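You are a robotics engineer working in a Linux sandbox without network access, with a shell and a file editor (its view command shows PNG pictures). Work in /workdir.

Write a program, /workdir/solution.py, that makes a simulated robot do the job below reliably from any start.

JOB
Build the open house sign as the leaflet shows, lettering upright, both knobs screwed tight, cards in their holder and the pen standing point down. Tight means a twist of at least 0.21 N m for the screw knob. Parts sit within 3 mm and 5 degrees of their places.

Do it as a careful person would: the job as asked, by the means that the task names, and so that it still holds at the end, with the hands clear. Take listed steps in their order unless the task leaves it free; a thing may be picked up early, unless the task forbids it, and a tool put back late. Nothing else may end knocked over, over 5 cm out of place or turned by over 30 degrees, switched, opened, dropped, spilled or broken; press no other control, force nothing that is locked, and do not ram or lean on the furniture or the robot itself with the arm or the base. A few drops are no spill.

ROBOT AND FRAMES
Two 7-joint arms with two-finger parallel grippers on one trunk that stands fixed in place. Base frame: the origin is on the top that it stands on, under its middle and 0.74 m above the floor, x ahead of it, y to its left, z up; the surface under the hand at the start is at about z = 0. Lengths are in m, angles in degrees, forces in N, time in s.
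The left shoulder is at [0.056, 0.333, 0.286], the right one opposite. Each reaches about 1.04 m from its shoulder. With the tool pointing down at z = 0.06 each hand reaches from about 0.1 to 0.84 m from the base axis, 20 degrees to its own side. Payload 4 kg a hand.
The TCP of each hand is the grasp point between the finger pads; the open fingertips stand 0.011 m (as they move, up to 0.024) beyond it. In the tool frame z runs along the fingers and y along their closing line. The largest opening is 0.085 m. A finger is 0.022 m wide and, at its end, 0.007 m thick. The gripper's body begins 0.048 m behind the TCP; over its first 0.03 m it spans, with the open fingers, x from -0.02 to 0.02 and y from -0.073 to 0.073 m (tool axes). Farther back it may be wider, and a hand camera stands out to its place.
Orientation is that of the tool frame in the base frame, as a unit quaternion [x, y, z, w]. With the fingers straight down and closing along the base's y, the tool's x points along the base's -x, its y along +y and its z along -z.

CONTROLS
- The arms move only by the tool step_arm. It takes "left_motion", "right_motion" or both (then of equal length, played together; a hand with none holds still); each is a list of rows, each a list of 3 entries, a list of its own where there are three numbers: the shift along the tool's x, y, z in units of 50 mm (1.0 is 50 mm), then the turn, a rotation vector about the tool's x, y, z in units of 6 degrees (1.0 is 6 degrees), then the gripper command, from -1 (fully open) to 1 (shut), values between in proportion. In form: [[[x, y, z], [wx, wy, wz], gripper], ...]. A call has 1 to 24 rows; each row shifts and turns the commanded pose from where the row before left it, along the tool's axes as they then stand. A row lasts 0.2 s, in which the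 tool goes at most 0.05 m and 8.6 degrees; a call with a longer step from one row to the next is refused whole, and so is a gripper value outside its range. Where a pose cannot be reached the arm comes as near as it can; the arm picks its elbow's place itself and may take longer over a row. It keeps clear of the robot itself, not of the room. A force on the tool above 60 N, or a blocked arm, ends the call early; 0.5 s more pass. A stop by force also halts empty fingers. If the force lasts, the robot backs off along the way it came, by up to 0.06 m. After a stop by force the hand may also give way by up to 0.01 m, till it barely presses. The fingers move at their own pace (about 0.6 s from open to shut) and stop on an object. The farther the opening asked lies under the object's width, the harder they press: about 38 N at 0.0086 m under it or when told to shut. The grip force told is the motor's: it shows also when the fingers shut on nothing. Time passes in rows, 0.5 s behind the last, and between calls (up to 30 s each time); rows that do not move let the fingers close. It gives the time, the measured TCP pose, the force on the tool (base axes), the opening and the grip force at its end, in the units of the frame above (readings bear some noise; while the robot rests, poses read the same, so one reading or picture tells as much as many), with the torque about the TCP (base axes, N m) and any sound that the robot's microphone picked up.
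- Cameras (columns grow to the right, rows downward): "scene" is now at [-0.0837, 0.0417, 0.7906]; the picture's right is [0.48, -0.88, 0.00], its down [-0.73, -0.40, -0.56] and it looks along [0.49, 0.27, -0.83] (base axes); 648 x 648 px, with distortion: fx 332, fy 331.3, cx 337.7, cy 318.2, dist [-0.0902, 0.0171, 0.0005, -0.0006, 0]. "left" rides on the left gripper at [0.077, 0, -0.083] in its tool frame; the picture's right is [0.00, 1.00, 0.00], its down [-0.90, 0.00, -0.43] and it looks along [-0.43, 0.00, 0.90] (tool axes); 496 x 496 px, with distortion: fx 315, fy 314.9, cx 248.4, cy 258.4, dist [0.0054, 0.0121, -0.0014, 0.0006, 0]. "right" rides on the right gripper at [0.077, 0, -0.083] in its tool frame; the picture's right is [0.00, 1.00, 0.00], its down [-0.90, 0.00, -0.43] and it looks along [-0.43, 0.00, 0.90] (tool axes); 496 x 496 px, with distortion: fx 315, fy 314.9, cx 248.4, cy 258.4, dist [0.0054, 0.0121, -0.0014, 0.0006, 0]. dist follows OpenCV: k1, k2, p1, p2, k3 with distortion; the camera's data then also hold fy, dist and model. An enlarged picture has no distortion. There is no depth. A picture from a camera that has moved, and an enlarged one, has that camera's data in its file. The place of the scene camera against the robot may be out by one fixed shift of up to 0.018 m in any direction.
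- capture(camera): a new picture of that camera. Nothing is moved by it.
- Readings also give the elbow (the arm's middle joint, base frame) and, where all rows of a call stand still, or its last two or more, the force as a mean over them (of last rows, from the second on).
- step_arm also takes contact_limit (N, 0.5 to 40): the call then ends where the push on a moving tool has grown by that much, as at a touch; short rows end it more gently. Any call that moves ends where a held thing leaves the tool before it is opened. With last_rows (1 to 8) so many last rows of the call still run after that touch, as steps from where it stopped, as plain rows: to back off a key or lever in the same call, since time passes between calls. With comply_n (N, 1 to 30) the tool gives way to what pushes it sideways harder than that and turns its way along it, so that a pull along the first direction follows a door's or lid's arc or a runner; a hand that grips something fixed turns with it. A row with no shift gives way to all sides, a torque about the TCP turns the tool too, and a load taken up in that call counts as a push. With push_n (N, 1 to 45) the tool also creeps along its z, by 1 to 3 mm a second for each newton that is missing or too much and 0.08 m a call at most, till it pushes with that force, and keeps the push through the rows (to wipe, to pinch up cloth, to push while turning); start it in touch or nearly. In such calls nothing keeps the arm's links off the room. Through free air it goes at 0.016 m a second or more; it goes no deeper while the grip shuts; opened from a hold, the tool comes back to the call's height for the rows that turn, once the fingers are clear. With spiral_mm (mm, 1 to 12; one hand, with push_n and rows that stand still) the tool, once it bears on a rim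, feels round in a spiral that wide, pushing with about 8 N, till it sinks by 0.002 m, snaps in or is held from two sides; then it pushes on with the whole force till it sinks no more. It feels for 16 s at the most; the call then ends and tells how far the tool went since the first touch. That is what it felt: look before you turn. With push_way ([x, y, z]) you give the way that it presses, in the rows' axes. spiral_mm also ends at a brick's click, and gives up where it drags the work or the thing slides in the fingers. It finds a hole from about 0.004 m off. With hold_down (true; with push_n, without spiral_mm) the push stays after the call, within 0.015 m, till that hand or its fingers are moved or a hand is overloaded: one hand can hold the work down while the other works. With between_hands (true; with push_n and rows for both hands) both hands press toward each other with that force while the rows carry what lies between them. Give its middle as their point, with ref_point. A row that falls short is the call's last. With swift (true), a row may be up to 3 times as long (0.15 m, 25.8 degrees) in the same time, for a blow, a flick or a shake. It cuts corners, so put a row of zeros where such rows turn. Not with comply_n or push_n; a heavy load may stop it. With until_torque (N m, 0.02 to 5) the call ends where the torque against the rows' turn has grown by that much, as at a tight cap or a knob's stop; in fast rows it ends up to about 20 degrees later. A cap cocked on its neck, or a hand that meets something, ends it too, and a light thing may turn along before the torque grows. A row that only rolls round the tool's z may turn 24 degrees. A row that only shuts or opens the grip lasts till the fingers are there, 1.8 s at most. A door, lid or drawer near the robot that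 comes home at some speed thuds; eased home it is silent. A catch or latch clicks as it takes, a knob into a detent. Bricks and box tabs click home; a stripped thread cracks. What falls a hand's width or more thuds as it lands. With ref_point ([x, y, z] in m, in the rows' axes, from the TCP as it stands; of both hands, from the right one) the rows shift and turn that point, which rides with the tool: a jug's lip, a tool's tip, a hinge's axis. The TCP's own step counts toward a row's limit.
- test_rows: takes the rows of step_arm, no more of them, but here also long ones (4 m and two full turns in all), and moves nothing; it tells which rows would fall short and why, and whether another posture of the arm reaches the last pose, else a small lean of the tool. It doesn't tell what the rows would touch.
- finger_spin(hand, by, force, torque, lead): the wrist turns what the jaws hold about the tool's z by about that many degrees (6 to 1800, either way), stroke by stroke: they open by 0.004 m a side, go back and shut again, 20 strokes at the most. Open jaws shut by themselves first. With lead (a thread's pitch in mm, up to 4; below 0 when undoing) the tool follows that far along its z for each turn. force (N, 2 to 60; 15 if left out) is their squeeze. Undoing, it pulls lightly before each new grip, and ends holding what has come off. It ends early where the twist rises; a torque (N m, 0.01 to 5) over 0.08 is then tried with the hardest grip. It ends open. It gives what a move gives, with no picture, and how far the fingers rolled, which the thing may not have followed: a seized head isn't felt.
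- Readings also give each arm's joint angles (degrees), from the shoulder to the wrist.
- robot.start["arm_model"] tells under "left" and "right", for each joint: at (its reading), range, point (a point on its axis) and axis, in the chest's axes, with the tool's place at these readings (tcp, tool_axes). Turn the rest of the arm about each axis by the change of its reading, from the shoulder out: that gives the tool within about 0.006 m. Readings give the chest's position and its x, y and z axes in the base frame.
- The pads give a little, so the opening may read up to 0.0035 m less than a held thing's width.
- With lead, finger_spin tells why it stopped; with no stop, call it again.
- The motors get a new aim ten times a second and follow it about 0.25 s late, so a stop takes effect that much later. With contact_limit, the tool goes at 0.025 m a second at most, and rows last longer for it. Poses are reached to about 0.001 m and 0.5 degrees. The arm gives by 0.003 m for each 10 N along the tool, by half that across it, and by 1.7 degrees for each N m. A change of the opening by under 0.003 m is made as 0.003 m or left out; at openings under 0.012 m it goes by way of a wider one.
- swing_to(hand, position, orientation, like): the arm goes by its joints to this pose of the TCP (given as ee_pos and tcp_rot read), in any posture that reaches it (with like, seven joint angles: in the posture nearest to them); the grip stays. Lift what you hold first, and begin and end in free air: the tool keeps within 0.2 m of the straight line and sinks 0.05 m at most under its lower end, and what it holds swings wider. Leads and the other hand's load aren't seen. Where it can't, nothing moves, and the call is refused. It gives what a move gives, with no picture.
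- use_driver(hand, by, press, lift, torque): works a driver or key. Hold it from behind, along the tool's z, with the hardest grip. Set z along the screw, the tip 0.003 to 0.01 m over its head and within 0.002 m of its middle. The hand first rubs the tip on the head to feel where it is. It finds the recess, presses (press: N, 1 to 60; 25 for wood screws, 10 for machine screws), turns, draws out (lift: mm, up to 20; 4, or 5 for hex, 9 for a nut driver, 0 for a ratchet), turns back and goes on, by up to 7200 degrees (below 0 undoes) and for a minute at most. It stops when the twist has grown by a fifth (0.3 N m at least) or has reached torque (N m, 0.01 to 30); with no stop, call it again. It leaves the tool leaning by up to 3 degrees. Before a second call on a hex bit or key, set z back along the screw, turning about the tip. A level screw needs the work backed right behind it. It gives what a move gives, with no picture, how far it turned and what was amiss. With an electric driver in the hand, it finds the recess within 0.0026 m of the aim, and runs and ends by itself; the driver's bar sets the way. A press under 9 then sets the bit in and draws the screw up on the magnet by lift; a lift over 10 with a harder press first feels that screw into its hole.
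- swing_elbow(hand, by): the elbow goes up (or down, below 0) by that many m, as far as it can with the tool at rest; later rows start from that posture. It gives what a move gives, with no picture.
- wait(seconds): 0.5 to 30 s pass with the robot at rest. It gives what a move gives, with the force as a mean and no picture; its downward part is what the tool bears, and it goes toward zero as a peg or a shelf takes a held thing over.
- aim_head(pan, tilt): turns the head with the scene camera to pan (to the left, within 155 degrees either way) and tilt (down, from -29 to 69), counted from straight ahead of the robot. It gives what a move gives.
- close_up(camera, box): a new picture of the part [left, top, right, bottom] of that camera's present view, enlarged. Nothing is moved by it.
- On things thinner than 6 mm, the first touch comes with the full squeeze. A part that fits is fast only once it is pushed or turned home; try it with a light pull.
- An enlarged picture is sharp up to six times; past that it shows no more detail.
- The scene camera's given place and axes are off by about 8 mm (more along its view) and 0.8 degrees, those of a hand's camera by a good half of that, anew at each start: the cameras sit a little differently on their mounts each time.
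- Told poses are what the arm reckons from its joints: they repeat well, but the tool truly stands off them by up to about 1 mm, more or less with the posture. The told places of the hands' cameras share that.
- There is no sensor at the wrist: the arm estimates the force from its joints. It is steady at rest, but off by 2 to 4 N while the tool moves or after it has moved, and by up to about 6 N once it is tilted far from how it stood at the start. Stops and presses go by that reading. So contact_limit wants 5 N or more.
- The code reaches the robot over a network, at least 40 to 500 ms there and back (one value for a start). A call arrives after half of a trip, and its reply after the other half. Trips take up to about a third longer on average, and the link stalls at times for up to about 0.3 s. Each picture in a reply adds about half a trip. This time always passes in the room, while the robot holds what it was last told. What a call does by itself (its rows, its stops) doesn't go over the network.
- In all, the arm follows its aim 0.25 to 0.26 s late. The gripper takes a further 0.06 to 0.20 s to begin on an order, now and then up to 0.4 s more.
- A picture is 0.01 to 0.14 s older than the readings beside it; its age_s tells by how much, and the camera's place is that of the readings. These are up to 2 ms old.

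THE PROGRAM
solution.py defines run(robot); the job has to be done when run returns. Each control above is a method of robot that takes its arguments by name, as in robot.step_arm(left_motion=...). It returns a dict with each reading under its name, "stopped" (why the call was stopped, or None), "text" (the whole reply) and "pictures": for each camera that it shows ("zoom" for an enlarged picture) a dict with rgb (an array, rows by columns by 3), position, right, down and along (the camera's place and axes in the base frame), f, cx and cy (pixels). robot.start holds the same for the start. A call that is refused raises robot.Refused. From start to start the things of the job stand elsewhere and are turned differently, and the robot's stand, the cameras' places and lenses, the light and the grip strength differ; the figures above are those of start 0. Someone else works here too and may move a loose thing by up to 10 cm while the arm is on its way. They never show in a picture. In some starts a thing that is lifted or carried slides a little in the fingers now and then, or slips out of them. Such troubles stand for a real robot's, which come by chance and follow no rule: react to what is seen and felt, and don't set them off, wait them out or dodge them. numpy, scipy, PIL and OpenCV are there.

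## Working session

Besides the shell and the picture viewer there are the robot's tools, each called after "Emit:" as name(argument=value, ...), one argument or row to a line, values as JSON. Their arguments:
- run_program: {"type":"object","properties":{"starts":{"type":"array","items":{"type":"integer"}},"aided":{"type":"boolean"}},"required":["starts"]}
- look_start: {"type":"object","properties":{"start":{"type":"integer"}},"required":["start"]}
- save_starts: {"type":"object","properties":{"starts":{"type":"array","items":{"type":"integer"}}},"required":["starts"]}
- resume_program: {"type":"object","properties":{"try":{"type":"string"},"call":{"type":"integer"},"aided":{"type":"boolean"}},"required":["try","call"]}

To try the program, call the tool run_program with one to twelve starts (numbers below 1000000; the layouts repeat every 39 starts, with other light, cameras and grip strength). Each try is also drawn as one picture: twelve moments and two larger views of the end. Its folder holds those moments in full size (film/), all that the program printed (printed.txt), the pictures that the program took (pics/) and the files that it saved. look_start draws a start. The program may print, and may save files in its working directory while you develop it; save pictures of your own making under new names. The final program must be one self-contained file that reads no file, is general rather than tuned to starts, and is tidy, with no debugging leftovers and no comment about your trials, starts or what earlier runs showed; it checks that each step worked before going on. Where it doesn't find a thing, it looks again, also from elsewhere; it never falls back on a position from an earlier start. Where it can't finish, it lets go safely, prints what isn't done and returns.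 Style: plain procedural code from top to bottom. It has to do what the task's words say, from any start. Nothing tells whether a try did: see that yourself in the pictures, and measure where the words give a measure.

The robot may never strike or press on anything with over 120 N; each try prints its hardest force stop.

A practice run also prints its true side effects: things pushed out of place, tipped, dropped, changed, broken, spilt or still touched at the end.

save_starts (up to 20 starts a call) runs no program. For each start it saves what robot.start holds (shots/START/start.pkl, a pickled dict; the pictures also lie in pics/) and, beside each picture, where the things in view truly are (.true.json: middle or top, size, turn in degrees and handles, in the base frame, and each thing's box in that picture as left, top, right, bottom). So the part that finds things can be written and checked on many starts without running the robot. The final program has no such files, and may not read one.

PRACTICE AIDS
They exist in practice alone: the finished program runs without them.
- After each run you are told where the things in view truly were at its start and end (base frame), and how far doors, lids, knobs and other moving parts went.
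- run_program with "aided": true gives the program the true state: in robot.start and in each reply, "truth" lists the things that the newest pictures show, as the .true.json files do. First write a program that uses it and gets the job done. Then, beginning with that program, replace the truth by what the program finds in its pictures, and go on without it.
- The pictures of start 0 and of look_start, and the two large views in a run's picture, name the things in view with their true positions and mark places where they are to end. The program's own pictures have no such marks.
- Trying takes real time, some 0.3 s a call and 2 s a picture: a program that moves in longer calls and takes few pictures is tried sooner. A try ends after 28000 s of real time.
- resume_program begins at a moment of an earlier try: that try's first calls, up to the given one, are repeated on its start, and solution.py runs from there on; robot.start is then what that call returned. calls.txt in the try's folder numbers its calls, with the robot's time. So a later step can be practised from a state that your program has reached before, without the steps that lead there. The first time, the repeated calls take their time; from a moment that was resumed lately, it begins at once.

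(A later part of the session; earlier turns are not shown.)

```bash
cd /workdir && cat src/c_arm.py src/e_move.py src/f_see.py
```

```text
# ---------------------------------------------------------------- the arm's shape and reach

SHOULDER = np.array([0.06, 0.33, 0.286])
UPPER_ARM, FOREARM, HAND, SIDESTEP = 0.4208, 0.3143, 0.3095, 0.0246
JOINT_LOW = np.array([-150, -60, 10, -105, 8, -165])
JOINT_HIGH = np.array([100, 100, 144.5, 105, 112, 165])
DOWN = turn(Y, 180)
MOUNT = frame([0.077, 0, -0.0827]) @ turn(Z, 90) @ turn(X, -25.5)
WIDEST = 0.0853
ROBOT_BODY = ([solid([-0.02, -0.048, 0], [0.02, 0.048, 0.34], frame(SHOULDER * [1, 1, 0]) @ turn(Z, a))
               for a in (0, 45, 90, 135)]
              + [solid([-0.05, -0.045, 0], [0.06, 0.045, 0.9])])


def fingertip(width):
    """How far the fingers end beyond the TCP."""
    return np.sqrt(0.0575 ** 2 - (width / 2 - 0.0057) ** 2) - 0.033


def chain(a, b, count, xs, radius):
    """Balls along a finger's link from a to b (both given as y, z)."""
    return [(x, y, z, radius) for y, z in np.linspace(a, b, count) for x in xs]


def hand_balls(width):
    """The gripper, its camera and the wrist as balls (x, y, z, radius) in the tool's frame."""
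    w, tip = width / 2, fingertip(width)
    crank = 0.8 * (1 - width / WIDEST)
    knuckle = (0.0306 + 0.0317 * np.cos(crank - 0.12), -0.0835 + 0.0317 * np.sin(crank - 0.12))
    joint = (w + 0.0257, tip - 0.052)
    finger = (chain((w, tip), (w + 0.0065, tip), 2, (-0.011, 0, 0.011), 0)
              + chain((w + 0.0033, tip - 0.007), (w + 0.0033, tip - 0.034), 4, (-0.0077, 0.0077), 0.0033)
              + chain((w + 0.008, tip - 0.011), (w + 0.008, tip - 0.035), 3, (-0.003, 0.003), 0.005)
              + chain((w + 0.016, tip - 0.044), joint, 2, (0,), 0.008)
              + chain(joint, knuckle, 5, (0,), 0.0075)
              + chain((0.046, -0.08), (0.046, -0.08), 1, (0,), 0.012)
              + chain((w + 0.0085, tip - 0.0445), (0.0132, -0.0775), 3, (-0.0135, 0.0135), 0.006))
    side = finger + [(-0.015, 0.022, -0.08, 0.016), (0.015, 0.022, -0.08, 0.016), (0.058, 0.025, -0.175, 0.025)]
    middle = ([(0, 0, -0.1, 0.038), (0.083, 0, -0.097, 0.021), (0.055, 0, -0.112, 0.014),
               (-0.04, 0, -0.105, 0.02), (-0.04, 0, -0.128, 0.02)]
              + [(0, 0, z, 0.046) for z in (-0.135, -0.17, -0.21, -0.25)] + [(0, 0, -HAND, 0.06)])
    return np.vstack([side, np.array(side) * [1, -1, 1, 1], middle])


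HAND_BALLS = np.array([hand_balls(mm / 1000) for mm in range(86)], np.float32)


def balls_at(width):
    return HAND_BALLS[np.clip(np.round(np.asarray(width) * 1000).astype(int), 0, 85)]


def clearance(tools, balls, solids, floor=0.0):
    """The least gap (up to 0.04 m) between the balls and the table or the solids, for each pose of the tool."""
    tools = tools.astype(np.float32)
    centres = balls[..., :3].astype(np.float32) @ tools[:, :3, :3].transpose(0, 2, 1) + tools[:, None, :3, 3]
    radii = np.broadcast_to(balls[..., 3], centres.shape[:2])
    least = np.minimum((centres[..., 2] - radii).min(1) - floor, 0.04)
    lo, hi = centres.min(0) - radii[0, :, None] - 0.04, centres.max(0) + radii[0, :, None] + 0.04
    for S, half in solids:
        span = np.abs(S[:3, :3]) @ half
        near = ((lo < S[:3, 3] + span) & (hi > S[:3, 3] - span)).all(1)
        if near.any():
            q = np.abs((centres[:, near] - np.float32(S[:3, 3])) @ np.float32(S[:3, :3])) - np.float32(half)
            outside = np.maximum(q, 0)
            gaps = np.sqrt(np.einsum('nki,nki->nk', outside, outside)) - radii[:, near]
            least = np.minimum(least, np.where(gaps > 0, gaps, -1).min(1))
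    return least


def turns(axis, degrees):
    return Rotation.from_rotvec(np.radians(degrees)[:, None] * axis).as_matrix()


def joints_for(tools):
    """Angles of joints 1, 2, 4, 5, 6 and 7 for poses of the tool, with the elbow up and joint 3 at zero."""
    x, y, h = (tools[:, :3, 3] - HAND * tools[:, :3, 2] - SHOULDER).T
    r = np.sqrt(np.maximum(x * x + y * y - SIDESTEP ** 2, 1e-6))
    d = np.hypot(r, h)
    lift = np.arccos(np.clip((UPPER_ARM ** 2 + d * d - FOREARM ** 2) / (2 * UPPER_ARM * d), -1, 1))
    bend = np.arccos(np.clip((d * d - UPPER_ARM ** 2 - FOREARM ** 2) / (2 * UPPER_ARM * FOREARM), -1, 1))
    j1, j2, j4 = np.degrees([np.arctan2(SIDESTEP, r) - np.arctan2(y, x), np.arctan2(r, h) - lift, bend])
    W = turns(Y, -j2 - j4) @ turns(Z, j1) @ tools[:, :3, :3]
    j5, j6, j7 = np.degrees([np.arctan2(W[:, 1, 2], W[:, 0, 2]), np.arccos(np.clip(W[:, 2, 2], -1, 1)),
                             np.arctan2(-W[:, 2, 1], W[:, 2, 0])])
    return np.c_[j1, j2, j4, j5, j6, j7]


def tools_for(joints):
    j1, j2, j4, j5, j6, j7 = joints.T
    plane = turns(Z, -j1)
    upper, fore = plane @ turns(Y, j2), plane @ turns(Y, j2 + j4)
    tools = np.tile(np.eye(4), (len(joints), 1, 1))
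    tools[:, :3, :3] = fore @ turns(Z, j5) @ turns(Y, j6) @ turns(Z, j7 + 180)
    tools[:, :3, 3] = (SHOULDER + SIDESTEP * plane[:, :, 1] + UPPER_ARM * upper[:, :, 2] + FOREARM * fore[:, :, 2]
                       + HAND * tools[:, :3, 2])
    return tools


def strain(tools):
    """Zero for poses that the arm reaches with ease, more near its limits, infinite beyond them."""
    joints = joints_for(tools)
    spare = np.minimum(joints - JOINT_LOW, JOINT_HIGH - joints) / [20, 20, 7, 30, 15, 25]
    return np.where(spare.min(1) < 0, np.inf, (np.maximum(1 - spare, 0) ** 2).sum(1))

# ---------------------------------------------------------------- moving the left arm

# robot, readings, aim (the commanded pose), opening, load (a part's name and its pose in the tool's frame),
# way out (the poses that lead from a tight place into free air)
hand = {}
# by name: kind, pose (None while unknown), the solids of its rack, and how far the work on it has come
things = {}
# solids for whatever else stands on the table
clutter = []


class Trouble(Exception):
    """A step did not work."""


class NoGrip(Trouble):
    """A part lies where the fingers cannot get at it."""


def tool_pose(side='left'):
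    readings = hand['readings']
    return frame(readings[side + '_ee_pos'], Rotation.from_quat(readings[side + '_tcp_rot']).as_matrix())


def grip_width():
    return hand['readings']['left_grip_width']


def rows_along(start, path, grip, pace=0.04):
    rows = []
    for goal in path:
        shift, spin = goal[:3, 3] - start[:3, 3], offset(inv(start) @ goal)[3:]
        count = int(max(1, np.ceil(norm(shift) / pace), np.ceil(norm(spin) / 7.5)))
        for i in range(count):
            axes = (start @ nudge(np.r_[0, 0, 0, spin * i / count]))[:3, :3]
            rows.append([(axes.T @ shift / count / 0.05).tolist(), (spin / count / 6).tolist(), grip])
        start = goal
    return rows


def grip_command():
    return float(np.clip(1 - 2 * hand['opening'] / WIDEST, -1, 1))


def follow(path, pace=0.04, **options):
    """Takes the tool through the poses. Gives why it was stopped, or None."""
    rows = rows_along(hand['aim'], path, grip_command(), pace)
    for i in range(0, len(rows), 24):
        hand['readings'] = hand['robot'].step_arm(left_motion=rows[i:i + 24], **options)
        stopped = hand['readings']['stopped']
        if stopped:
            settle()
            hand['aim'] = tool_pose()
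            return stopped
    hand['aim'] = path[-1]
    return None


def move(path, **options):
    """Like follow, where the whole way has to be free."""
    stopped = follow(path, **options)
    if stopped:
        raise Trouble('the arm was stopped: ' + stopped)
    miss = offset(inv(path[-1]) @ tool_pose())
    if norm(miss[:3]) > 0.006 or norm(miss[3:]) > 2:
        raise Trouble('the arm fell short of its aim')


def settle():
    hand['readings'] = hand['robot'].wait(seconds=0.5)


def set_opening(width):
    """Opens or shuts the fingers, and gives the opening that they reach."""
    hand['opening'] = min(width, WIDEST)
    follow([hand['aim']])
    return grip_width()


def walls():
    """The table stands in a corner: solids beyond the mat's far side and beyond its left end."""
    if things['mat']['pose'] is None:
        return []
    x, y = body_points('mat')[:, :2].max(0) + ROOM_ROUND_MAT
    return [solid([x + 0.025, -2, 0], [2, 2, 2]), solid([-2, y, 0], [2, 2, 2])]


def obstacles(*leave_out):
    """The solids that the hand has to keep clear of."""
    return ROBOT_BODY + walls() + clutter + racks() + hulls(*leave_out)


def carried_balls():
    balls = balls_at(grip_width())
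    if not hand['load']:
        return balls
    name, within = hand['load']
    points = apply(within, things[name]['kind']['skin'])
    return np.vstack([balls, np.c_[points, np.full(len(points), 0.001)]])


def raised(T, z):
    return shifted(T, Z * max(z - T[2, 3], 0))


def lifted(T, z):
    """The pose raised toward a height, as far as the wrist can keep the tool's attitude."""
    poses = np.array([raised(T, height) for height in steps(T[2, 3], max(z, T[2, 3]), 0.01)])
    joints = joints_for(poses)
    easy = (joints[:, 4] < 114) & (joints[:, 2] > 8) & (joints[:, 2] < 145) & (np.abs(joints[:, 3]) < 120)
    return poses[max(np.argmin(np.r_[easy, False]) - 1, 0)]


def route(goal):
    """The lowest clear way to a pose: straight up, across by the joints, in an arch if need be, straight down."""
    start, balls = hand['aim'], carried_balls()
    solids = obstacles(hand['load'] and hand['load'][0])
    best, best_gap = None, 0.003
    for arch, crest in [(0, 0.5), *grid([12, 24, 36], [0.5, 0.15, 0.85])]:
        for z in steps(min(start[2, 3], goal[2, 3], 0.55), 0.56, 0.015):
            ends = np.array([lifted(start, z), lifted(goal, z)])
            joints = joints_for(ends)
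            length = max(np.abs(joints[1] - joints[0]).max() / 2, 100 * norm(ends[1, :3, 3] - ends[0, :3, 3]))
            joints = np.linspace(*joints, 2 + int(length + 2 * arch))
            joints[:, 1] -= np.interp(np.linspace(0, 1, len(joints)), [0, crest, 1], [0, arch, 0])
            across = tools_for(joints)
            gap = clearance(across, balls, solids).min()
            if gap > best_gap + 0.0002 * arch and np.allclose(across[[0, -1]], ends, atol=1e-4):
                best, best_gap = [ends[0], *across[3:-2:3], ends[1]], gap
            if best_gap > 0.02:
                return best
        if best is not None and best_gap > 0.02 - 0.0006 * arch:
            break
    if best is None:
        raise Trouble('there is no clear way for the arm')
    return best


def square_elbow():
    """Brings the elbow back over the arm's line, which keeps the wrist's joints where they were planned."""
    j1, j2, j4, j5, j6, j7 = joints_for(hand['aim'][None])[0].tolist()
    room = clearance(hand['aim'][None], carried_balls(), obstacles(hand['load'] and hand['load'][0]))[0]
    if abs(hand['readings']['left_joint angles'][2]) > 20 and room > 0.02:
        try:
            hand['readings'] = hand['robot'].swing_to(
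                hand='left', position=hand['aim'][:3, 3].tolist(), like=[j1, j2, 0, j4, j5, j6, j7],
                orientation=Rotation.from_matrix(hand['aim'][:3, :3]).as_quat().tolist())
        except hand['robot'].Refused:
            pass


def travel(goal):
    path = route(goal)
    if path[0][2, 3] > hand['aim'][2, 3] + 0.002:
        move(path[:1])
    move(path[1:])
    square_elbow()
    if goal[2, 3] < hand['aim'][2, 3] - 0.0001:
        move([goal], pace=0.03)


def park_right_arm():
    """Lifts the right hand, then takes it off to its own side."""
    start = tool_pose('right')
    high = raised(start, 0.38)
    rows = rows_along(start, [high, frame([0.35, -0.3, high[2, 3]], high[:3, :3])], -1)
    for i in range(0, len(rows), 24):
        hand['readings'] = hand['robot'].step_arm(right_motion=rows[i:i + 24])

# ---------------------------------------------------------------- pictures

# A tint is log red/green, log blue/green and log brightness, less the mat's. A colour is a set of soft rules for it:
# weights for the three, and the sums at which the rule begins to hold and holds fully.
UNCOLOURED = [([0.83, 0.55, 0], -0.2, -0.08), ([-0.83, -0.55, 0], -0.16, -0.07), ([0, -1, 0], -0.2, -0.08)]
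COLOURS = {
    'walnut': [([0.83, 0.55, -0.03], 0.03, 0.09), ([-0.83, -0.55, 0], -0.35, -0.22)],
    'white': UNCOLOURED + [([1.2, -1.2, 1], 0.15, 0.5), ([-1, 1, -0.22], -0.52, -0.4), ([0, 0, 1], -0.45, 0),
                           ([-0.83, -0.55, 0], -0.09, -0.04)],
    'black': UNCOLOURED + [([0, 0, -1], -0.1, 0.8)],
    'brass': [([0, -1, 0], 0.42, 0.7), ([1, 0, 0], -0.15, 0)],
    'green': [([-0.83, -0.55, 0], 0.08, 0.28), ([0.45, -1, 0], -0.05, 0.08), ([-1, 0, 0], -0.15, -0.03)],
    'red': [([0.83, 0.55, 0], 0.16, 0.36)],
    'blue': [([0.3, 1, 0], 0.05, 0.18), ([-1, 0, 0], -0.3, -0.15)],
    'teal': [([-1, -0.6, 0], 0.1, 0.35), ([-0.45, 1, 0], -0.05, 0.08)],
}

lenses = {}  # by camera: its error against the told pose, the doubt (m) that is left, and the mat's tint in it


def fill_hull(image, uv, value):
    corners = np.round(np.clip(uv, -20000, 20000)).astype(np.int32)
    cv2.fillConvexPoly(image, cv2.convexHull(corners), value)


def blind_spots(camera):
    """The parts of the left arm that may be in a camera's way, as groups of balls in the base frame."""
    readings = hand['readings']
    balls = balls_at(readings['left_grip_width']).astype(float)
    y, z = balls[:, 1].copy(), balls[:, 2].copy()
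    balls[:, :3] = apply(tool_pose(), balls[:, :3])
    groups = [balls[(side * y >= 0) & (z > -0.085)] for side in (-1, 1)]
    if camera == 'scene':
        joints = [SHOULDER * [1, 1, 0], SHOULDER, readings['left_elbow'], balls[-1, :3]]
        groups += [np.c_[[a, b], [radius, radius]] for a, b, radius in zip(joints, joints[1:], (0.055, 0.07, 0.07))]
        groups.append(balls[z < -0.075])
    return groups


def make_view(picture, camera, blind):
    """A picture made ready for use; 'open' marks where the arm is not in the way."""
    rgb = picture['rgb'].astype(np.float32)
    image = cv2.GaussianBlur(np.sqrt(rgb + 10) / 5, (0, 0), 0.8)
    logs = np.log(cv2.GaussianBlur(rgb, (0, 0), 0.8) + 8)
    view = dict(image=image, faint=max(1.5 * np.median(norm(image[:, 2:] - image[:, :-2])), 0.025),
                tint=np.dstack([logs[..., 0] - logs[..., 1], logs[..., 2] - logs[..., 1], logs.mean(2)]),
                camera=camera, told=told_pose(picture), f=picture['f'],
                centre=np.array([picture['cx'], picture['cy']]), open=np.zeros(rgb.shape[:2], np.uint8))
    palm = int(picture['cy'] + 0.7 * picture['f']) if camera == 'left' else len(rgb)
    view['open'][3:min(palm, len(rgb) - 3), 3:-3] = 1
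    for balls in blind:
        rims = balls[:, None, :3] + (balls[:, None, 3:] + lenses[camera]['doubt']) * unit(grid(*[[-1, 0, 1]] * 3))
        points = apply(into_camera(view), rims.reshape(-1, 3))
        fill_hull(view['open'], project(view, points[points[:, 2] > 0.015]), 0)
    return view


def look(camera, points=None, margin=0.012):
    """A picture with the arm at rest, enlarged to the given points."""
    first = hand['robot'].start['pictures'][camera]
    size = full = len(first['rgb'])
    corner = np.zeros(2)
    if points is not None:
        told = tool_pose() @ MOUNT if camera == 'left' else told_pose(first)
        seen = apply(inv(told @ lenses[camera]['error']), points)
        uv = project(dict(f=first['f'], centre=np.array([first['cx'], first['cy']])), seen)
        rim = margin * first['f'] / np.maximum(seen[:, 2:], 0.03)
        lo, hi = np.clip((uv - rim).min(0), 0, full), np.clip((uv + rim).max(0), 0, full)
        size = int(np.clip((hi - lo).max(), full / 6 + 1, full))
        corner = np.clip((lo + hi - size) / 2, 0, full - size)
    left, top = (int(c) for c in corner)
    picture = hand['robot'].close_up(camera=camera, box=[left, top, left + size, top + size])['pictures']['zoom']
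    return make_view(picture, camera, blind_spots(camera))


def told_pose(picture):
    axes = np.array([picture['right'], picture['down'], picture['along']]).T
    return frame(picture['position'], Rotation.from_matrix(axes).as_matrix())


def into_camera(view):
    return inv(view['told'] @ lenses[view['camera']]['error'])


def how_like(tints, colour):
    """How surely tints (less the mat's) are of a colour, from 0 to 1."""
    rules = [(tints @ np.float32(weights) - low) / (high - low) for weights, low, high in COLOURS[colour]]
    return np.clip(np.min(rules, 0), 0, 1)


def likeness(view, colour):
    """For each pixel, how surely it has the colour. For the mat's grey: how much less warm it is than most."""
    if colour == 'grey':
        warmth = view['tint'][..., 0] - view['tint'][..., 1]
        return np.clip((np.percentile(warmth[view['open'] > 0], 75) - warmth) / 0.3, 0, 1)
    if colour not in view:
        view[colour] = how_like(view['tint'] - lenses[view['camera']]['tint'], colour)
    return view[colour]


def known(*leave_out):
    return [thing for name, thing in things.items() if name not in leave_out and thing['pose'] is not None]


def body_points(name):
    return apply(things[name]['pose'], things[name]['kind']['skin'])


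def racks():
    return [each for thing in things.values() for each in thing['rack']]


def screens(view, *leave_out):
    """What may hide a thing, as solids in the camera's frame."""
    solids = racks()
    for thing in known('mat', *leave_out):
        solids += placed(thing['pose'], thing['kind']['cores'])
    return placed(into_camera(view), solids)


def unclaimed(view, solids):
    """Marks the pixels that show neither the fingers nor one of the solids."""
    free = view['open'].copy()
    for S, half in solids:
        points = apply(into_camera(view), skeleton([(S, half)], 0.1))
        if (points[:, 2] > 0.02).sum() > 2:
            fill_hull(free, project(view, points[points[:, 2] > 0.02]), 0)
    return free.astype(np.float32)


def hulls(*leave_out):
    return [each for thing in known(*leave_out) for each in placed(thing['pose'], thing['kind']['hull'])]
```

```bash
cd /workdir && cat src/g_find.py src/h_plan.py
```

```text
# ---------------------------------------------------------------- finding things

def over(name, spots):
    """How far spots (x, y) lie within the rim of a flat thing; below zero outside it."""
    S, half = placed(things[name]['pose'], things[name]['kind']['hull'])[0]
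    return (half[:2] - np.abs((spots - S[:2, 3]) @ S[:2, :2])).min(-1)


def floor_at(spots):
    """The height of the table, the mat or the base at spots (x, y)."""
    z = np.zeros(len(spots))
    for name, top in (('mat', MAT_TOP), ('base', MAT_TOP + 0.026)):
        if things[name]['pose'] is not None:
            z[over(name, spots) > 0] = top
    return z


def resting(kind, rest, spots, yaws):
    """Poses of a part that rests so with its middle over the spots, turned by the yaws."""
    poses = np.tile(np.eye(4), (len(spots), 1, 1))
    poses[:, :3, :3] = turns(Z, yaws) @ rest[:3, :3]
    poses[:, :2, 3] = spots - (poses[:, :3, :3] @ kind['middle'])[:, :2]
    poses[:, 2, 3] = floor_at(spots) + rest[2, 3] - (kind['edges'][:, :3] @ rest[2, :3]).min()
    return poses


def outline_scores(kind, poses, maps, depth):
    """For each pose, how well and how evenly the part's colour lies inside its outline and not outside."""
    S, half = kind['outline']
    contrasts, shown, lengths = [], [], []
    for view, colour, free in maps:
        M = (into_camera(view) @ poses @ S).astype(np.float32)
        sight = unit(-np.einsum('nji,nj->ni', M[:, :3, :3], M[:, :3, 3]))
        for axis, extent, direction in zip(np.eye(3), half, M.T[:3, :3].transpose(0, 2, 1)):
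            across = np.cross(sight, axis)
            along = np.linspace(-0.7, 0.7, 2 + int(4 * extent / half.max()), dtype=np.float32) * np.float32(extent)
            for side in (-1, 1):
                rims = np.sign(side * across) * half + np.multiply.outer([-depth, depth], side * unit(across))
                rims = np.einsum('nij,snj->sni', M[:, :3, :3], rims.astype(np.float32)) + M[:, :3, 3]
                uv = project(view, rims[:, None] + along[:, None, None] * direction)
                counts = pick(free, uv).prod(0)
                within, without = pick(colour, uv)
                contrasts.append((counts * (within - without)).sum(0) / np.maximum(counts.sum(0), 1))
                shown.append(counts.mean(0))
                lengths.append(np.sqrt(norm(across) * extent))
    contrasts, shown, lengths = np.reshape([contrasts, shown, lengths], (3, len(maps), 6, -1))
    weights = shown * lengths / lengths.sum(1, keepdims=True)
    total = weights.sum((0, 1)) + 0.15
    mean = (weights * contrasts).sum((0, 1)) / total
    uneven = (weights * np.maximum(mean - contrasts, 0)).sum((0, 1)) / total
    return (mean - 0.5 * uneven) * np.minimum(weights.sum(1).max(0) / 0.7, 1)


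def by_silhouette(kind, near, maps):
    """The poses with their middle near a point in which a rounded part best covers the patch of its colour."""
    middles = near + grid(*[[-0.004, 0, 0.004]] * 3)
    attitudes = [(0, 0), (180, 0), *grid([25, 60, 90, 125, 154], steps(0, 330, 30)), *grid([100], steps(15, 345, 30))]
    poses = np.array([[frame(middle) @ turn(Z, yaw) @ turn(X, tilt) @ frame(-kind['middle']) for middle in middles]
                      for tilt, yaw in attitudes])
    scores = np.zeros(poses.shape[:2])
    for view, colour, free in maps:
        M = into_camera(view) @ poses
        lumps = [project(view, lump @ M[..., :3, :3].swapaxes(2, 3) + M[..., None, :3, 3]) for lump in kind['lumps']]
        corner = np.concatenate(lumps, 2).min((0, 1, 2))
        scale = 64 / (np.concatenate(lumps, 2) - corner).max()
        gain = cv2.warpAffine((colour - 0.4) * free, np.c_[np.eye(2), -corner] * scale, (64, 64))
        for k in np.ndindex(scores.shape):
            mask = np.zeros((64, 64), np.float32)
            for uv in lumps:
                fill_hull(mask, (uv[k] - corner) * scale, 1)
            scores[k] += np.vdot(mask, gain)
    return [poses[k, np.argmax(scores[k])] for k in [*np.argsort(-scores.max(1))[:4], 0]]


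def tumble(kind, pose, maps):
    """Lets a pose wander in all ways, by ever smaller steps, to where its outline fits best."""
    S, half = kind['outline']
    levers = np.sqrt(half @ half - half ** 2)
    chance = np.random.default_rng(0)
    for spread in (0.012, 0.009, 0.006, 0.004, 0.003, 0.002):
        moves = np.tile(np.eye(4), (1200, 1, 1))
        moves[1:, :3, 3] = chance.normal(0, spread, (1199, 3)) * chance.random((1199, 1))
        moves[1:, :3, :3] = Rotation.from_rotvec(chance.normal(0, spread / levers, (1199, 3)) * 0.7).as_matrix()
        poses = pose @ S @ moves @ inv(S)
        scores = outline_scores(kind, poses, maps, np.clip(spread, 0.002, 0.004))
        pose = poses[np.argmax(scores)]
    return pose


def colour_maps(name, views, shunned=()):
    """For each view: the view, where it shows a thing's colour, and where nothing else lays claim to it."""
    colour, floors = things[name]['kind']['colour'], ('mat', 'base') if things[name]['moved'] else ('mat',)
    claimed = [(S, half + 0.002) for S, half in [*hulls(name, *floors), *ROBOT_BODY, *shunned]]
    speck = np.ones((3, 3) if colour == 'white' else (1, 1), np.uint8)
    return [(view, cv2.GaussianBlur(cv2.morphologyEx(likeness(view, colour), cv2.MORPH_OPEN, speck), (0, 0), 0.7),
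             unclaimed(view, claimed)) for view in views]


def colour_layer(maps, spots, height):
    """How much of the colour shows at a height over the floor at spots (x, y), in the views that see there."""
    points = np.c_[spots, floor_at(spots) + height]
    colours, counts = 0, 0.3
    for view, colour, free in maps:
        uv = project(view, apply(into_camera(view), points))
        colours, counts = colours + pick(colour * free, uv), counts + pick(free, uv)
    return np.float32(colours / counts)


def search(name, maps, near, radius):
    """The likeliest poses of a thing that rests within a radius of a spot, with their scores; the best first."""
    kind = things[name]['kind']
    S, half = kind['outline']
    step = np.clip(np.median(half) / 4, 0.003, 0.02)
    yaw_step = min(np.degrees(1.5 * step / half.max()), 15)
    ticks, around = (step * np.arange(-int(r / step) - 3, int(r / step) + 4) for r in (radius, norm(half)))
    spots, cells = near[:2] + grid(ticks, ticks), grid(around, around, [0])
    allowed = name == 'mat' or (norm(spots) > 0.075) & (over('mat', spots) > -ROOM_ROUND_MAT)
    found = []
    for rest in kind['lies']:
        box = resting(kind, rest, np.full((1, 2), 9.0), np.zeros(1))[0] @ S
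        rises = np.array([-0.7, 0, 0.7] if np.abs(box[2, :3]) @ half > 0.016 else [0]) * (np.abs(box[2, :3]) @ half)
        layers = [colour_layer(maps, spots, box[2, 3] + rise).reshape(len(ticks), -1) for rise in rises]
        yaws = np.arange(0, 360 if rest[2, 2] < 0.99 else 1 if kind['twins'] is ALL_ROUND else 180, yaw_step)
        hints, best_yaws = np.zeros((2, len(spots)))
        for yaw in yaws:
            hint = 0
            for rise, layer in zip(rises, layers):
                outside = (np.abs((cells + rise * Z) @ (turn(Z, yaw) @ box)[:3, :3]) - half).max(1) / step
                inside, ring = outside < 0.5, (outside > 0.5) & (outside < 2.5)
                kernel = np.float32(inside / inside.sum() - 0.7 * ring / ring.sum()).reshape(len(around), -1)
                hint = hint + cv2.filter2D(layer, -1, kernel).ravel() * allowed / len(rises)
            hints, best_yaws = np.maximum(hints, hint), np.where(hint > hints, yaw, best_yaws)
        for _ in range(6):
            if hints.max() < 0.05:
                break
            top = np.r_[spots[np.argmax(hints)], best_yaws[np.argmax(hints)]]
            hints[norm(spots - top[:2]) < max(half.max() / 2, 0.02)] = 0
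            for wide in (3, 1):
                trials = top + grid(*[np.linspace(-wide, wide, 7)] * 3) * [step, step, yaw_step]
                poses = resting(kind, rest, trials[:, :2], trials[:, 2])
                scores = outline_scores(kind, poses, maps, 0.75 * step)
                top = trials[np.argmax(scores)]
            found.append((scores.max(), poses[np.argmax(scores)]))
    return sorted(found, key=lambda each: -each[0])


def paint_match(name, pose, views):
    """For each of a thing's colours, how much of it shows where it should."""
    kind, matches = things[name]['kind'], []
    for colour, points in kind['paint']:
        values = [[0.0]]
        for view in views:
            M = into_camera(view) @ pose
            uv = project(view, apply(M, points))
            seen = ((pick(view['open'], uv) > 0) & ~hidden(inv(M)[:3, 3], points, [kind['outline']], -0.0004)
                    & ~hidden(np.zeros(3), apply(M, points), screens(view, name), -0.0004))
            values.append(pick(likeness(view, colour), uv[seen]))
        matches.append(np.concatenate(values).mean())
    return matches


def fit_thing(name, guess, views, sigma, reach, axes=None, hosts=()):
    """Lays a thing on its edges from a guess that is good to sigma (shifts and turns along the axes).

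    Hosts (names with models) may each shift a little, and so may the head's view against the hand's. Gives the pose,
    the share of edges found, the match of the colours, a score from both, and the hosts' shifts and shares."""
    kind = things[name]['kind']
    pivot = frame(apply(guess, kind['middle']), None if axes is None else axes[:3, :3])
    rest = inv(pivot) @ guess

    def placing(view, k):
        M, head = into_camera(view), view['camera'] == 'scene'
        if k < 0:
            return lambda x: M @ shifted(pivot, head * x[6:9]) @ nudge(x) @ rest
        return lambda x: M @ shifted(things[hosts[k][0]]['pose'], head * x[6:9] + x[9:].reshape(-1, 3)[k])

    jobs = [(view, model, placing(view, k), screens(view, each))
            for k, (each, model) in enumerate([(name, kind), *hosts], -1) for view in views]
    slack = 0.0007 * any(view['camera'] == 'left' for view in views)
    x, tally = fit(jobs, [*sigma, slack, slack, slack, *[0.0015, 0.0015, 0.0007] * len(hosts)], reach)
    points, found = tally.reshape(-1, len(views), 2).sum(1).T
    pose = pivot @ nudge(x) @ rest
    paint = paint_match(name, pose, views)
    return dict(pose=pose, points=points[0], share=found[0] / (points[0] + 3), paint=paint[0],
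                score=found[0] / (points[0] + 20) + 0.3 * sum(paint) + kind['bias'] * (pose[2, 2] > 0.8),
                shifts=x[9:].reshape(-1, 3), host_shares=found[1:] / (points[1:] + 3))


def best_fit(name, guesses, views, sigma, reach, axes=None):
    return max((fit_thing(name, guess, views, sigma, reach, axes) for guess in guesses), key=lambda each: each['score'])


def levelled(kind, pose, lean=6, height=0.004):
    """The pose in which the part rests on what is under it, if that is near the given one; else None."""
    for rest in kind['lies'] + kind['rests']:
        for turned in (rest, rest @ turn(Z, 180), rest @ turn(Z, 90), rest @ turn(Z, -90)):
            up = pose[:3, :3] @ turned[2, :3]
            if kind['twins'] is ALL_ROUND and rest[2, 2] < 0.99:
                up = Z - pose[2, 2] * pose[:3, 2]
            if angle(up, Z) < lean:
                middle = apply(pose, kind['middle'])
                level = about(middle, turn(unit(np.cross(up, Z)), angle(up, Z))) @ pose
                gap = apply(level, kind['edges'][:, :3])[:, 2].min() - floor_at(middle[None, :2])[0] - rest[2, 3]
                if abs(gap) < height:
                    return shifted(level, -gap * Z)
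    return None


def lookalikes(kind, pose):
    return [pose @ about(kind['middle'], T) for T in kind['lookalikes']]


def neighbours(kind, pose):
    """Poses that a fit may have missed: slid along the part's length, and the same laid level."""
    level = levelled(kind, pose, 30, 0.01)
    length = np.eye(3)[np.argmax(kind['outline'][1])]
    return [each @ frame(slide * length) for each in [pose] + [level] * (level is not None)
            for slide in (0, -0.005, 0.005, -0.011, 0.011)]


def spot(name, views, near, radius, shunned=()):
    """Finds a thing roughly in pictures from afar. Tells whether it was found."""
    kind = things[name]['kind']
    things[name].update(pose=None, sure=False)
    found = search(name, colour_maps(name, views, shunned), near, radius)
    guesses = [pose for score, pose in found[:4] if score > max(0.8 * found[0][0], 0.12)]
    if name == 'base':
        guesses = [each for guess in guesses for each in lookalikes(kind, guess)]
    if guesses:
        things[name]['pose'] = best_fit(name, guesses, views, [0.005, 0.005, 0, 0, 0, 3], 0.006)['pose']
    return bool(guesses)


def calibrate(camera, views, names, sigma, reach, loose):
    """Finds the error of a camera's told pose from standing things, whose own places may be off by loose.

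    Gives the share of their edges that this camera shows."""
    def moved(name, x):
        dx, dy, yaw = x[6:].reshape(-1, 3)[names.index(name)]
        return things[name]['pose'] @ nudge([dx, dy, 0, 0, 0, yaw])

    def placing(view, name):
        M, own = into_camera(view), view['camera'] == camera
        return lambda x: inv(nudge(own * x)) @ M @ moved(name, x)

    jobs = [(view, things[name]['kind'], placing(view, name), screens(view, name)) for view in views for name in names]
    x, tally = fit(jobs, [sigma] * 3 + [sigma * 100] * 3 + [loose, loose, loose * 200] * len(names), reach)
    lenses[camera]['error'] = lenses[camera]['error'] @ nudge(x)
    for name in names:
        things[name]['pose'] = moved(name, x)
    points, found = tally[[job[0]['camera'] == camera for job in jobs]].sum(0)
    return found / (points + 3)


def calibrate_from_afar(views):
    """Calibrates a camera that may be far off, from a picture of the mat and one of the base. Tells if that worked."""
    lens, trials = lenses[views[0]['camera']], []
    for shift in grid(*[steps(-0.04, 0.04, 0.01)] * 2, [0]):
        lens['error'] = frame(shift)
        trials.append((calibrate(views[1:], ['base'], 0.01, 0.009, 0), lens['error']))
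    lens['error'] = max(trials, key=lambda trial: trial[0])[1]
    calibrate(views, ['mat', 'base'], 0.015, 0.008, 0)
    lens.update(doubt=0.002, tint=mat_tint(views[:1]))
    return calibrate(views, ['mat', 'base'], 0.005, 0.003, 0) > 0.55


def mat_tint(views):
    points = apply(things['mat']['pose'], grid(steps(-0.13, 0.13, 0.01), steps(-0.35, 0.35, 0.01), [MAT_TOP]))
    tints = []
    for view in views:
        uv = project(view, apply(into_camera(view), points))
        tints.append(pick(view['tint'], uv[pick(view['open'], uv) > 0]))
    return np.median(np.vstack(tints), 0)


def find_clutter(views):
    """Boxes round whatever is neither bare mat, bare table nor a known thing: low on the mat, high beside it."""
    cell, centre = 0.002, things['mat']['pose'][:2, 3]
    xs, ys = steps(-0.3, 0.3, cell) + centre[0], steps(-0.66, 0.66, cell) + centre[1]
    spots = grid(xs, ys)
    within = over('mat', spots)
    foreign, seen = np.abs(within) > 0.006, np.zeros(len(spots), bool)
    claimed = [(S, half + 0.004) for S, half in ROBOT_BODY + racks() + hulls('mat')]
    for view in views:
        uv = project(view, apply(into_camera(view), np.c_[spots, (within > 0) * MAT_TOP]))
        tint = pick(view['tint'], uv) - lenses['left']['tint']
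        warm = tint[:, 0] - tint[:, 1]
        free = pick(unclaimed(view, claimed), uv) > 0
        foreign &= ~free | np.where(within > 0, warm > 0.18, warm < 0.15)
        seen |= free
    mask = (foreign & seen).reshape(len(xs), len(ys)).astype(np.uint8)
    count, labels = cv2.connectedComponents(cv2.morphologyEx(mask, cv2.MORPH_CLOSE, np.ones((3, 3), np.uint8)))
    solids = []
    for label in range(1, count):
        cells = labels.ravel() == label
        on_mat = within[cells].mean() > 0
        middle, size, yaw = cv2.minAreaRect(spots[cells].astype(np.float32))
        if cells.sum() >= (3 if on_mat else 100):
            top = 0.021 if on_mat else 0.15 if cells.sum() * cell ** 2 > 0.4 * size[0] * size[1] else 0.01
            half = np.array(size) / 2 + 0.002
            solids.append(solid([*-half, 0], [*half, top], frame([*middle, 0]) @ turn(Z, yaw)))
    return solids

# ---------------------------------------------------------------- choosing grasps and places

PICK_PLAY, RELEASE_PLAY, REGRASP_COST = 0.013, 0.009, 8.0


def make_place(pose, entry=0.0, hosts=(), aside=(0, 0, 0), cost=0.0, give=6.0, axial=False):
    """A pose for a part.

    entry: how deep it sinks into its hosts; aside: a step out from under an overhang; give: how far it may lean
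    as it goes in; axial: it is to be screwed on."""
    way = [0 * Z, (entry + 0.014) * Z]
    if any(aside):
        way[1:] = (entry + 0.008) * Z, (entry + 0.014) * Z + aside
    return dict(pose=pose, entry=entry, hosts=hosts, way=np.array(way), cost=cost, give=give, axial=axial)


def tool_costs(tools, widths, place, play, solids):
    """What it costs to have the hand at these poses, and to come and go there; infinite where it cannot be."""
    costs = 0.7 * (1 - tools[:, 2, 2] ** 2) / tools[:, 2, 2] ** 2 + 6 * tools[:, 2, 1] ** 2
    way = np.vstack([place['way'], place['way'][-1] + 0.1 * Z])
    for shift in way:
        costs += strain(shifted(tools, shift)) * (1 if shift[2] == 0 else 0.3)
    gaps = np.where(costs < np.inf, 0.04, 0)
    stops = [(way[0], 0)] + [(shift, play) for a, b in zip(way, way[1:])
                             for shift in np.linspace(a, b, 1 + int(np.ceil(norm(b - a) / 0.02)), endpoint=False)]
    for shift, wider in stops:
        live = gaps > 0.001
        if live.any():
            gaps[live] = np.minimum(gaps[live], clearance(shifted(tools[live], shift), balls_at(widths[live] + wider), solids))
    return np.where(gaps > 0.001, costs + (np.maximum(0.008 - gaps, 0) / 0.0025) ** 2, np.inf)


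def place_costs(name, place, play, grasps, widths):
    """The cost of each grasp with the part at the place, and the tool's pose for it."""
    twins = np.array(things[name]['kind']['twins'])
    tools = place['pose'] @ twins[:, None] @ grasps
    costs = np.full(tools.shape[:2], np.inf)
    fair = (tools[..., 2, 2] < (-0.96 if place['axial'] else -0.45)) & (np.abs(tools[..., 2, 1]) < 0.5)
    if fair.any():
        costs[fair] = tool_costs(tools[fair], np.broadcast_to(widths, fair.shape)[fair], place, play, obstacles(name))
        costs[fair] += norm(tools[fair][:, :3, 0] - hand['aim'][:3, 0]) * 0.4
    if place['axial']:
        costs += 50 * (1 + tools[..., 2, 2]) + 400 * norm(grasps[:, :2, 3])
    best = np.argmin(costs, 0)
    return costs.min(0) + place['cost'], tools[best, np.arange(len(grasps))]


def free_spots(name, count=6):
    """Level spots on or by the mat with room for a part and a hand, away from where the sign is built."""
    radius = norm(things[name]['kind']['hull'][0][1])
    spots = grid(steps(-0.22, 0.22, 0.01), steps(-0.45, 0.45, 0.01)) + things['mat']['pose'][:2, 3]
    within = over('mat', spots)
    spots = spots[(np.abs(within) > radius + 0.005) & (within > -radius - 0.025)]
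    tools = np.array([frame([*at, z + 0.025]) @ DOWN for at, z in zip(spots, floor_at(spots))])
    solids = [(S, half) for S, half in obstacles(name) if S[2, 3] + half[2] > MAT_TOP + 0.001]
    solids.append(solid([-0.065, -0.125, 0], [0.065, 0.125, 0.2], things['base']['pose']))
    room = clearance(tools, np.array([[0, 0, 0.01, radius + 0.005], [0, 0, -0.12, 0.06]]), solids, -1)
    merit = np.minimum(room, 0.02) + 0.01 * (floor_at(spots) > 0) - 0.05 * abs(norm(spots - SHOULDER[:2]) - 0.45)
    chosen = []
    while len(chosen) < count and merit.max() > -0.5:
        chosen.append(spots[np.argmax(merit)])
        merit[norm(spots - chosen[-1]) < 0.08] = -1
    return chosen


def resting_places(name, rests):
    kind, places = things[name]['kind'], []
    for at in free_spots(name):
        for rest in rests:
            yaws = np.arange(0, 360 / len(kind['twins']) if rest[2, 2] > 0.99 else 360, 30.0)
            cost = 2.0 * (over('mat', at) < 0) + 3 * norm(at - things[name]['pose'][:2, 3])
            places += [make_place(pose, cost=cost) for pose in resting(kind, rest, np.tile(at, (len(yaws), 1)), yaws)]
    return places


def whence(name, goals):
    """The place from which a part is to be taken."""
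    thing = things[name]
    near = min(goals, key=lambda goal: norm(goal['pose'][:3, 3] - thing['pose'][:3, 3]))
    if near['hosts'] and norm(near['pose'][:2, 3] - thing['pose'][:2, 3]) < 0.015:
        sunk = max(near['pose'][2, 3] + near['entry'] - thing['pose'][2, 3], 0)
        return make_place(thing['pose'], sunk, aside=(near['way'][-1] - near['way'][1]) * [1, 1, 0])
    return make_place(thing['pose'], 0.03)


def add_rests(name, onward):
    """Adds places to put the part down on its way, with what it costs to get from them to a goal."""
    kind, rests = things[name]['kind'], resting_places(name, things[name]['kind']['rests'])
    at_rest = np.array([place_costs(name, rest, PICK_PLAY, kind['grasps'], kind['widths'])[0] for rest in rests])
    best = np.min(onward['costs'], 0)
    for _ in range(3):
        by_rest = at_rest + (at_rest + kind['costs'] + best).min(1, keepdims=True) + REGRASP_COST
        best = np.minimum(best, by_rest.min(0))
    onward['places'] += rests
    onward['costs'] += list(by_rest)


def plan_move(name, goals, onward):
    """Chooses a grasp and where to put the part: at a goal, or at a rest from which the goal is in reach.

    onward keeps what has been worked out about the goals and rests from call to call. Where there is no room for
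    a square grip, the part is gripped askew, and the fingers turn it as they close."""
    thing, kind = things[name], things[name]['kind']
    grasps = kind['grasps'], kind['widths']
    if not onward:
        onward.update(places=list(goals), grasp=[],
                      costs=[place_costs(name, goal, RELEASE_PLAY, *grasps)[0] for goal in goals])
    for skew, tip, wider in kind['skews']:
        start, openings = whence(name, goals), np.minimum(kind['widths'] + PICK_PLAY + wider, WIDEST)
        askew = turn(Z, skew) @ turn(unit(np.cross(Z, thing['pose'][:3, 2])), tip)
        start['pose'] = about(apply(thing['pose'], kind['middle']), askew) @ thing['pose']
        costs, tools = place_costs(name, start, PICK_PLAY + wider, *grasps)
        costs += kind['costs'] + thing['doubts']
        costs[clearance(tools, balls_at(openings), placed(thing['pose'], kind['cores']), -1) < 0.0015] = np.inf
        if np.min(costs + onward['costs']) > 3 * REGRASP_COST and len(onward['places']) == len(goals) and kind['rests']:
            add_rests(name, onward)
        totals = costs + onward['costs']
        totals[:, onward['grasp']] -= 4
        place, grasp = np.unravel_index(np.argmin(totals), totals.shape)
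        if totals[place, grasp] < np.inf:
            onward['grasp'] = [grasp]
            return dict(tool=tools[grasp], grasp=grasp, width=kind['widths'][grasp], opening=openings[grasp],
                        askew=wider > 0, start=start, place=onward['places'][place], cost=totals[place, grasp])
    raise NoGrip('there is no way to grip the ' + name)


def place_for_load(places):
    """The best of the places for the part as it sits in the hand, with its pose there; None if none will do."""
    name, within = hand['load']
    width = np.array([grip_width()])
    options = [place_costs(name, place, RELEASE_PLAY, inv(within)[None], width) + (place,) for place in places]
    cost, tool, place = min(options, key=lambda option: option[0][0], default=([np.inf], None, None))
    return dict(place, pose=tool[0] @ within) if cost[0] < np.inf else None


def leaning_place(place):
    """The part's pose at the place, leaning within its give if the hand needs that; None if that is not enough."""
    name, within = hand['load']
    width = np.array([grip_width()] * 5)
    leans = np.array([0, 0.5, -0.5, 1, -1]) * place['give']
    poses = np.array([about(place['pose'][:3, 3], turn(hand['aim'][:3, 1], lean)) @ place['pose'] for lean in leans])
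    costs = tool_costs(poses @ inv(within), width, place, RELEASE_PLAY, obstacles(name))
    costs += 8 * (leans / place['give']) ** 2
    return poses[np.argmin(costs)] if costs.min() < np.inf else None
```

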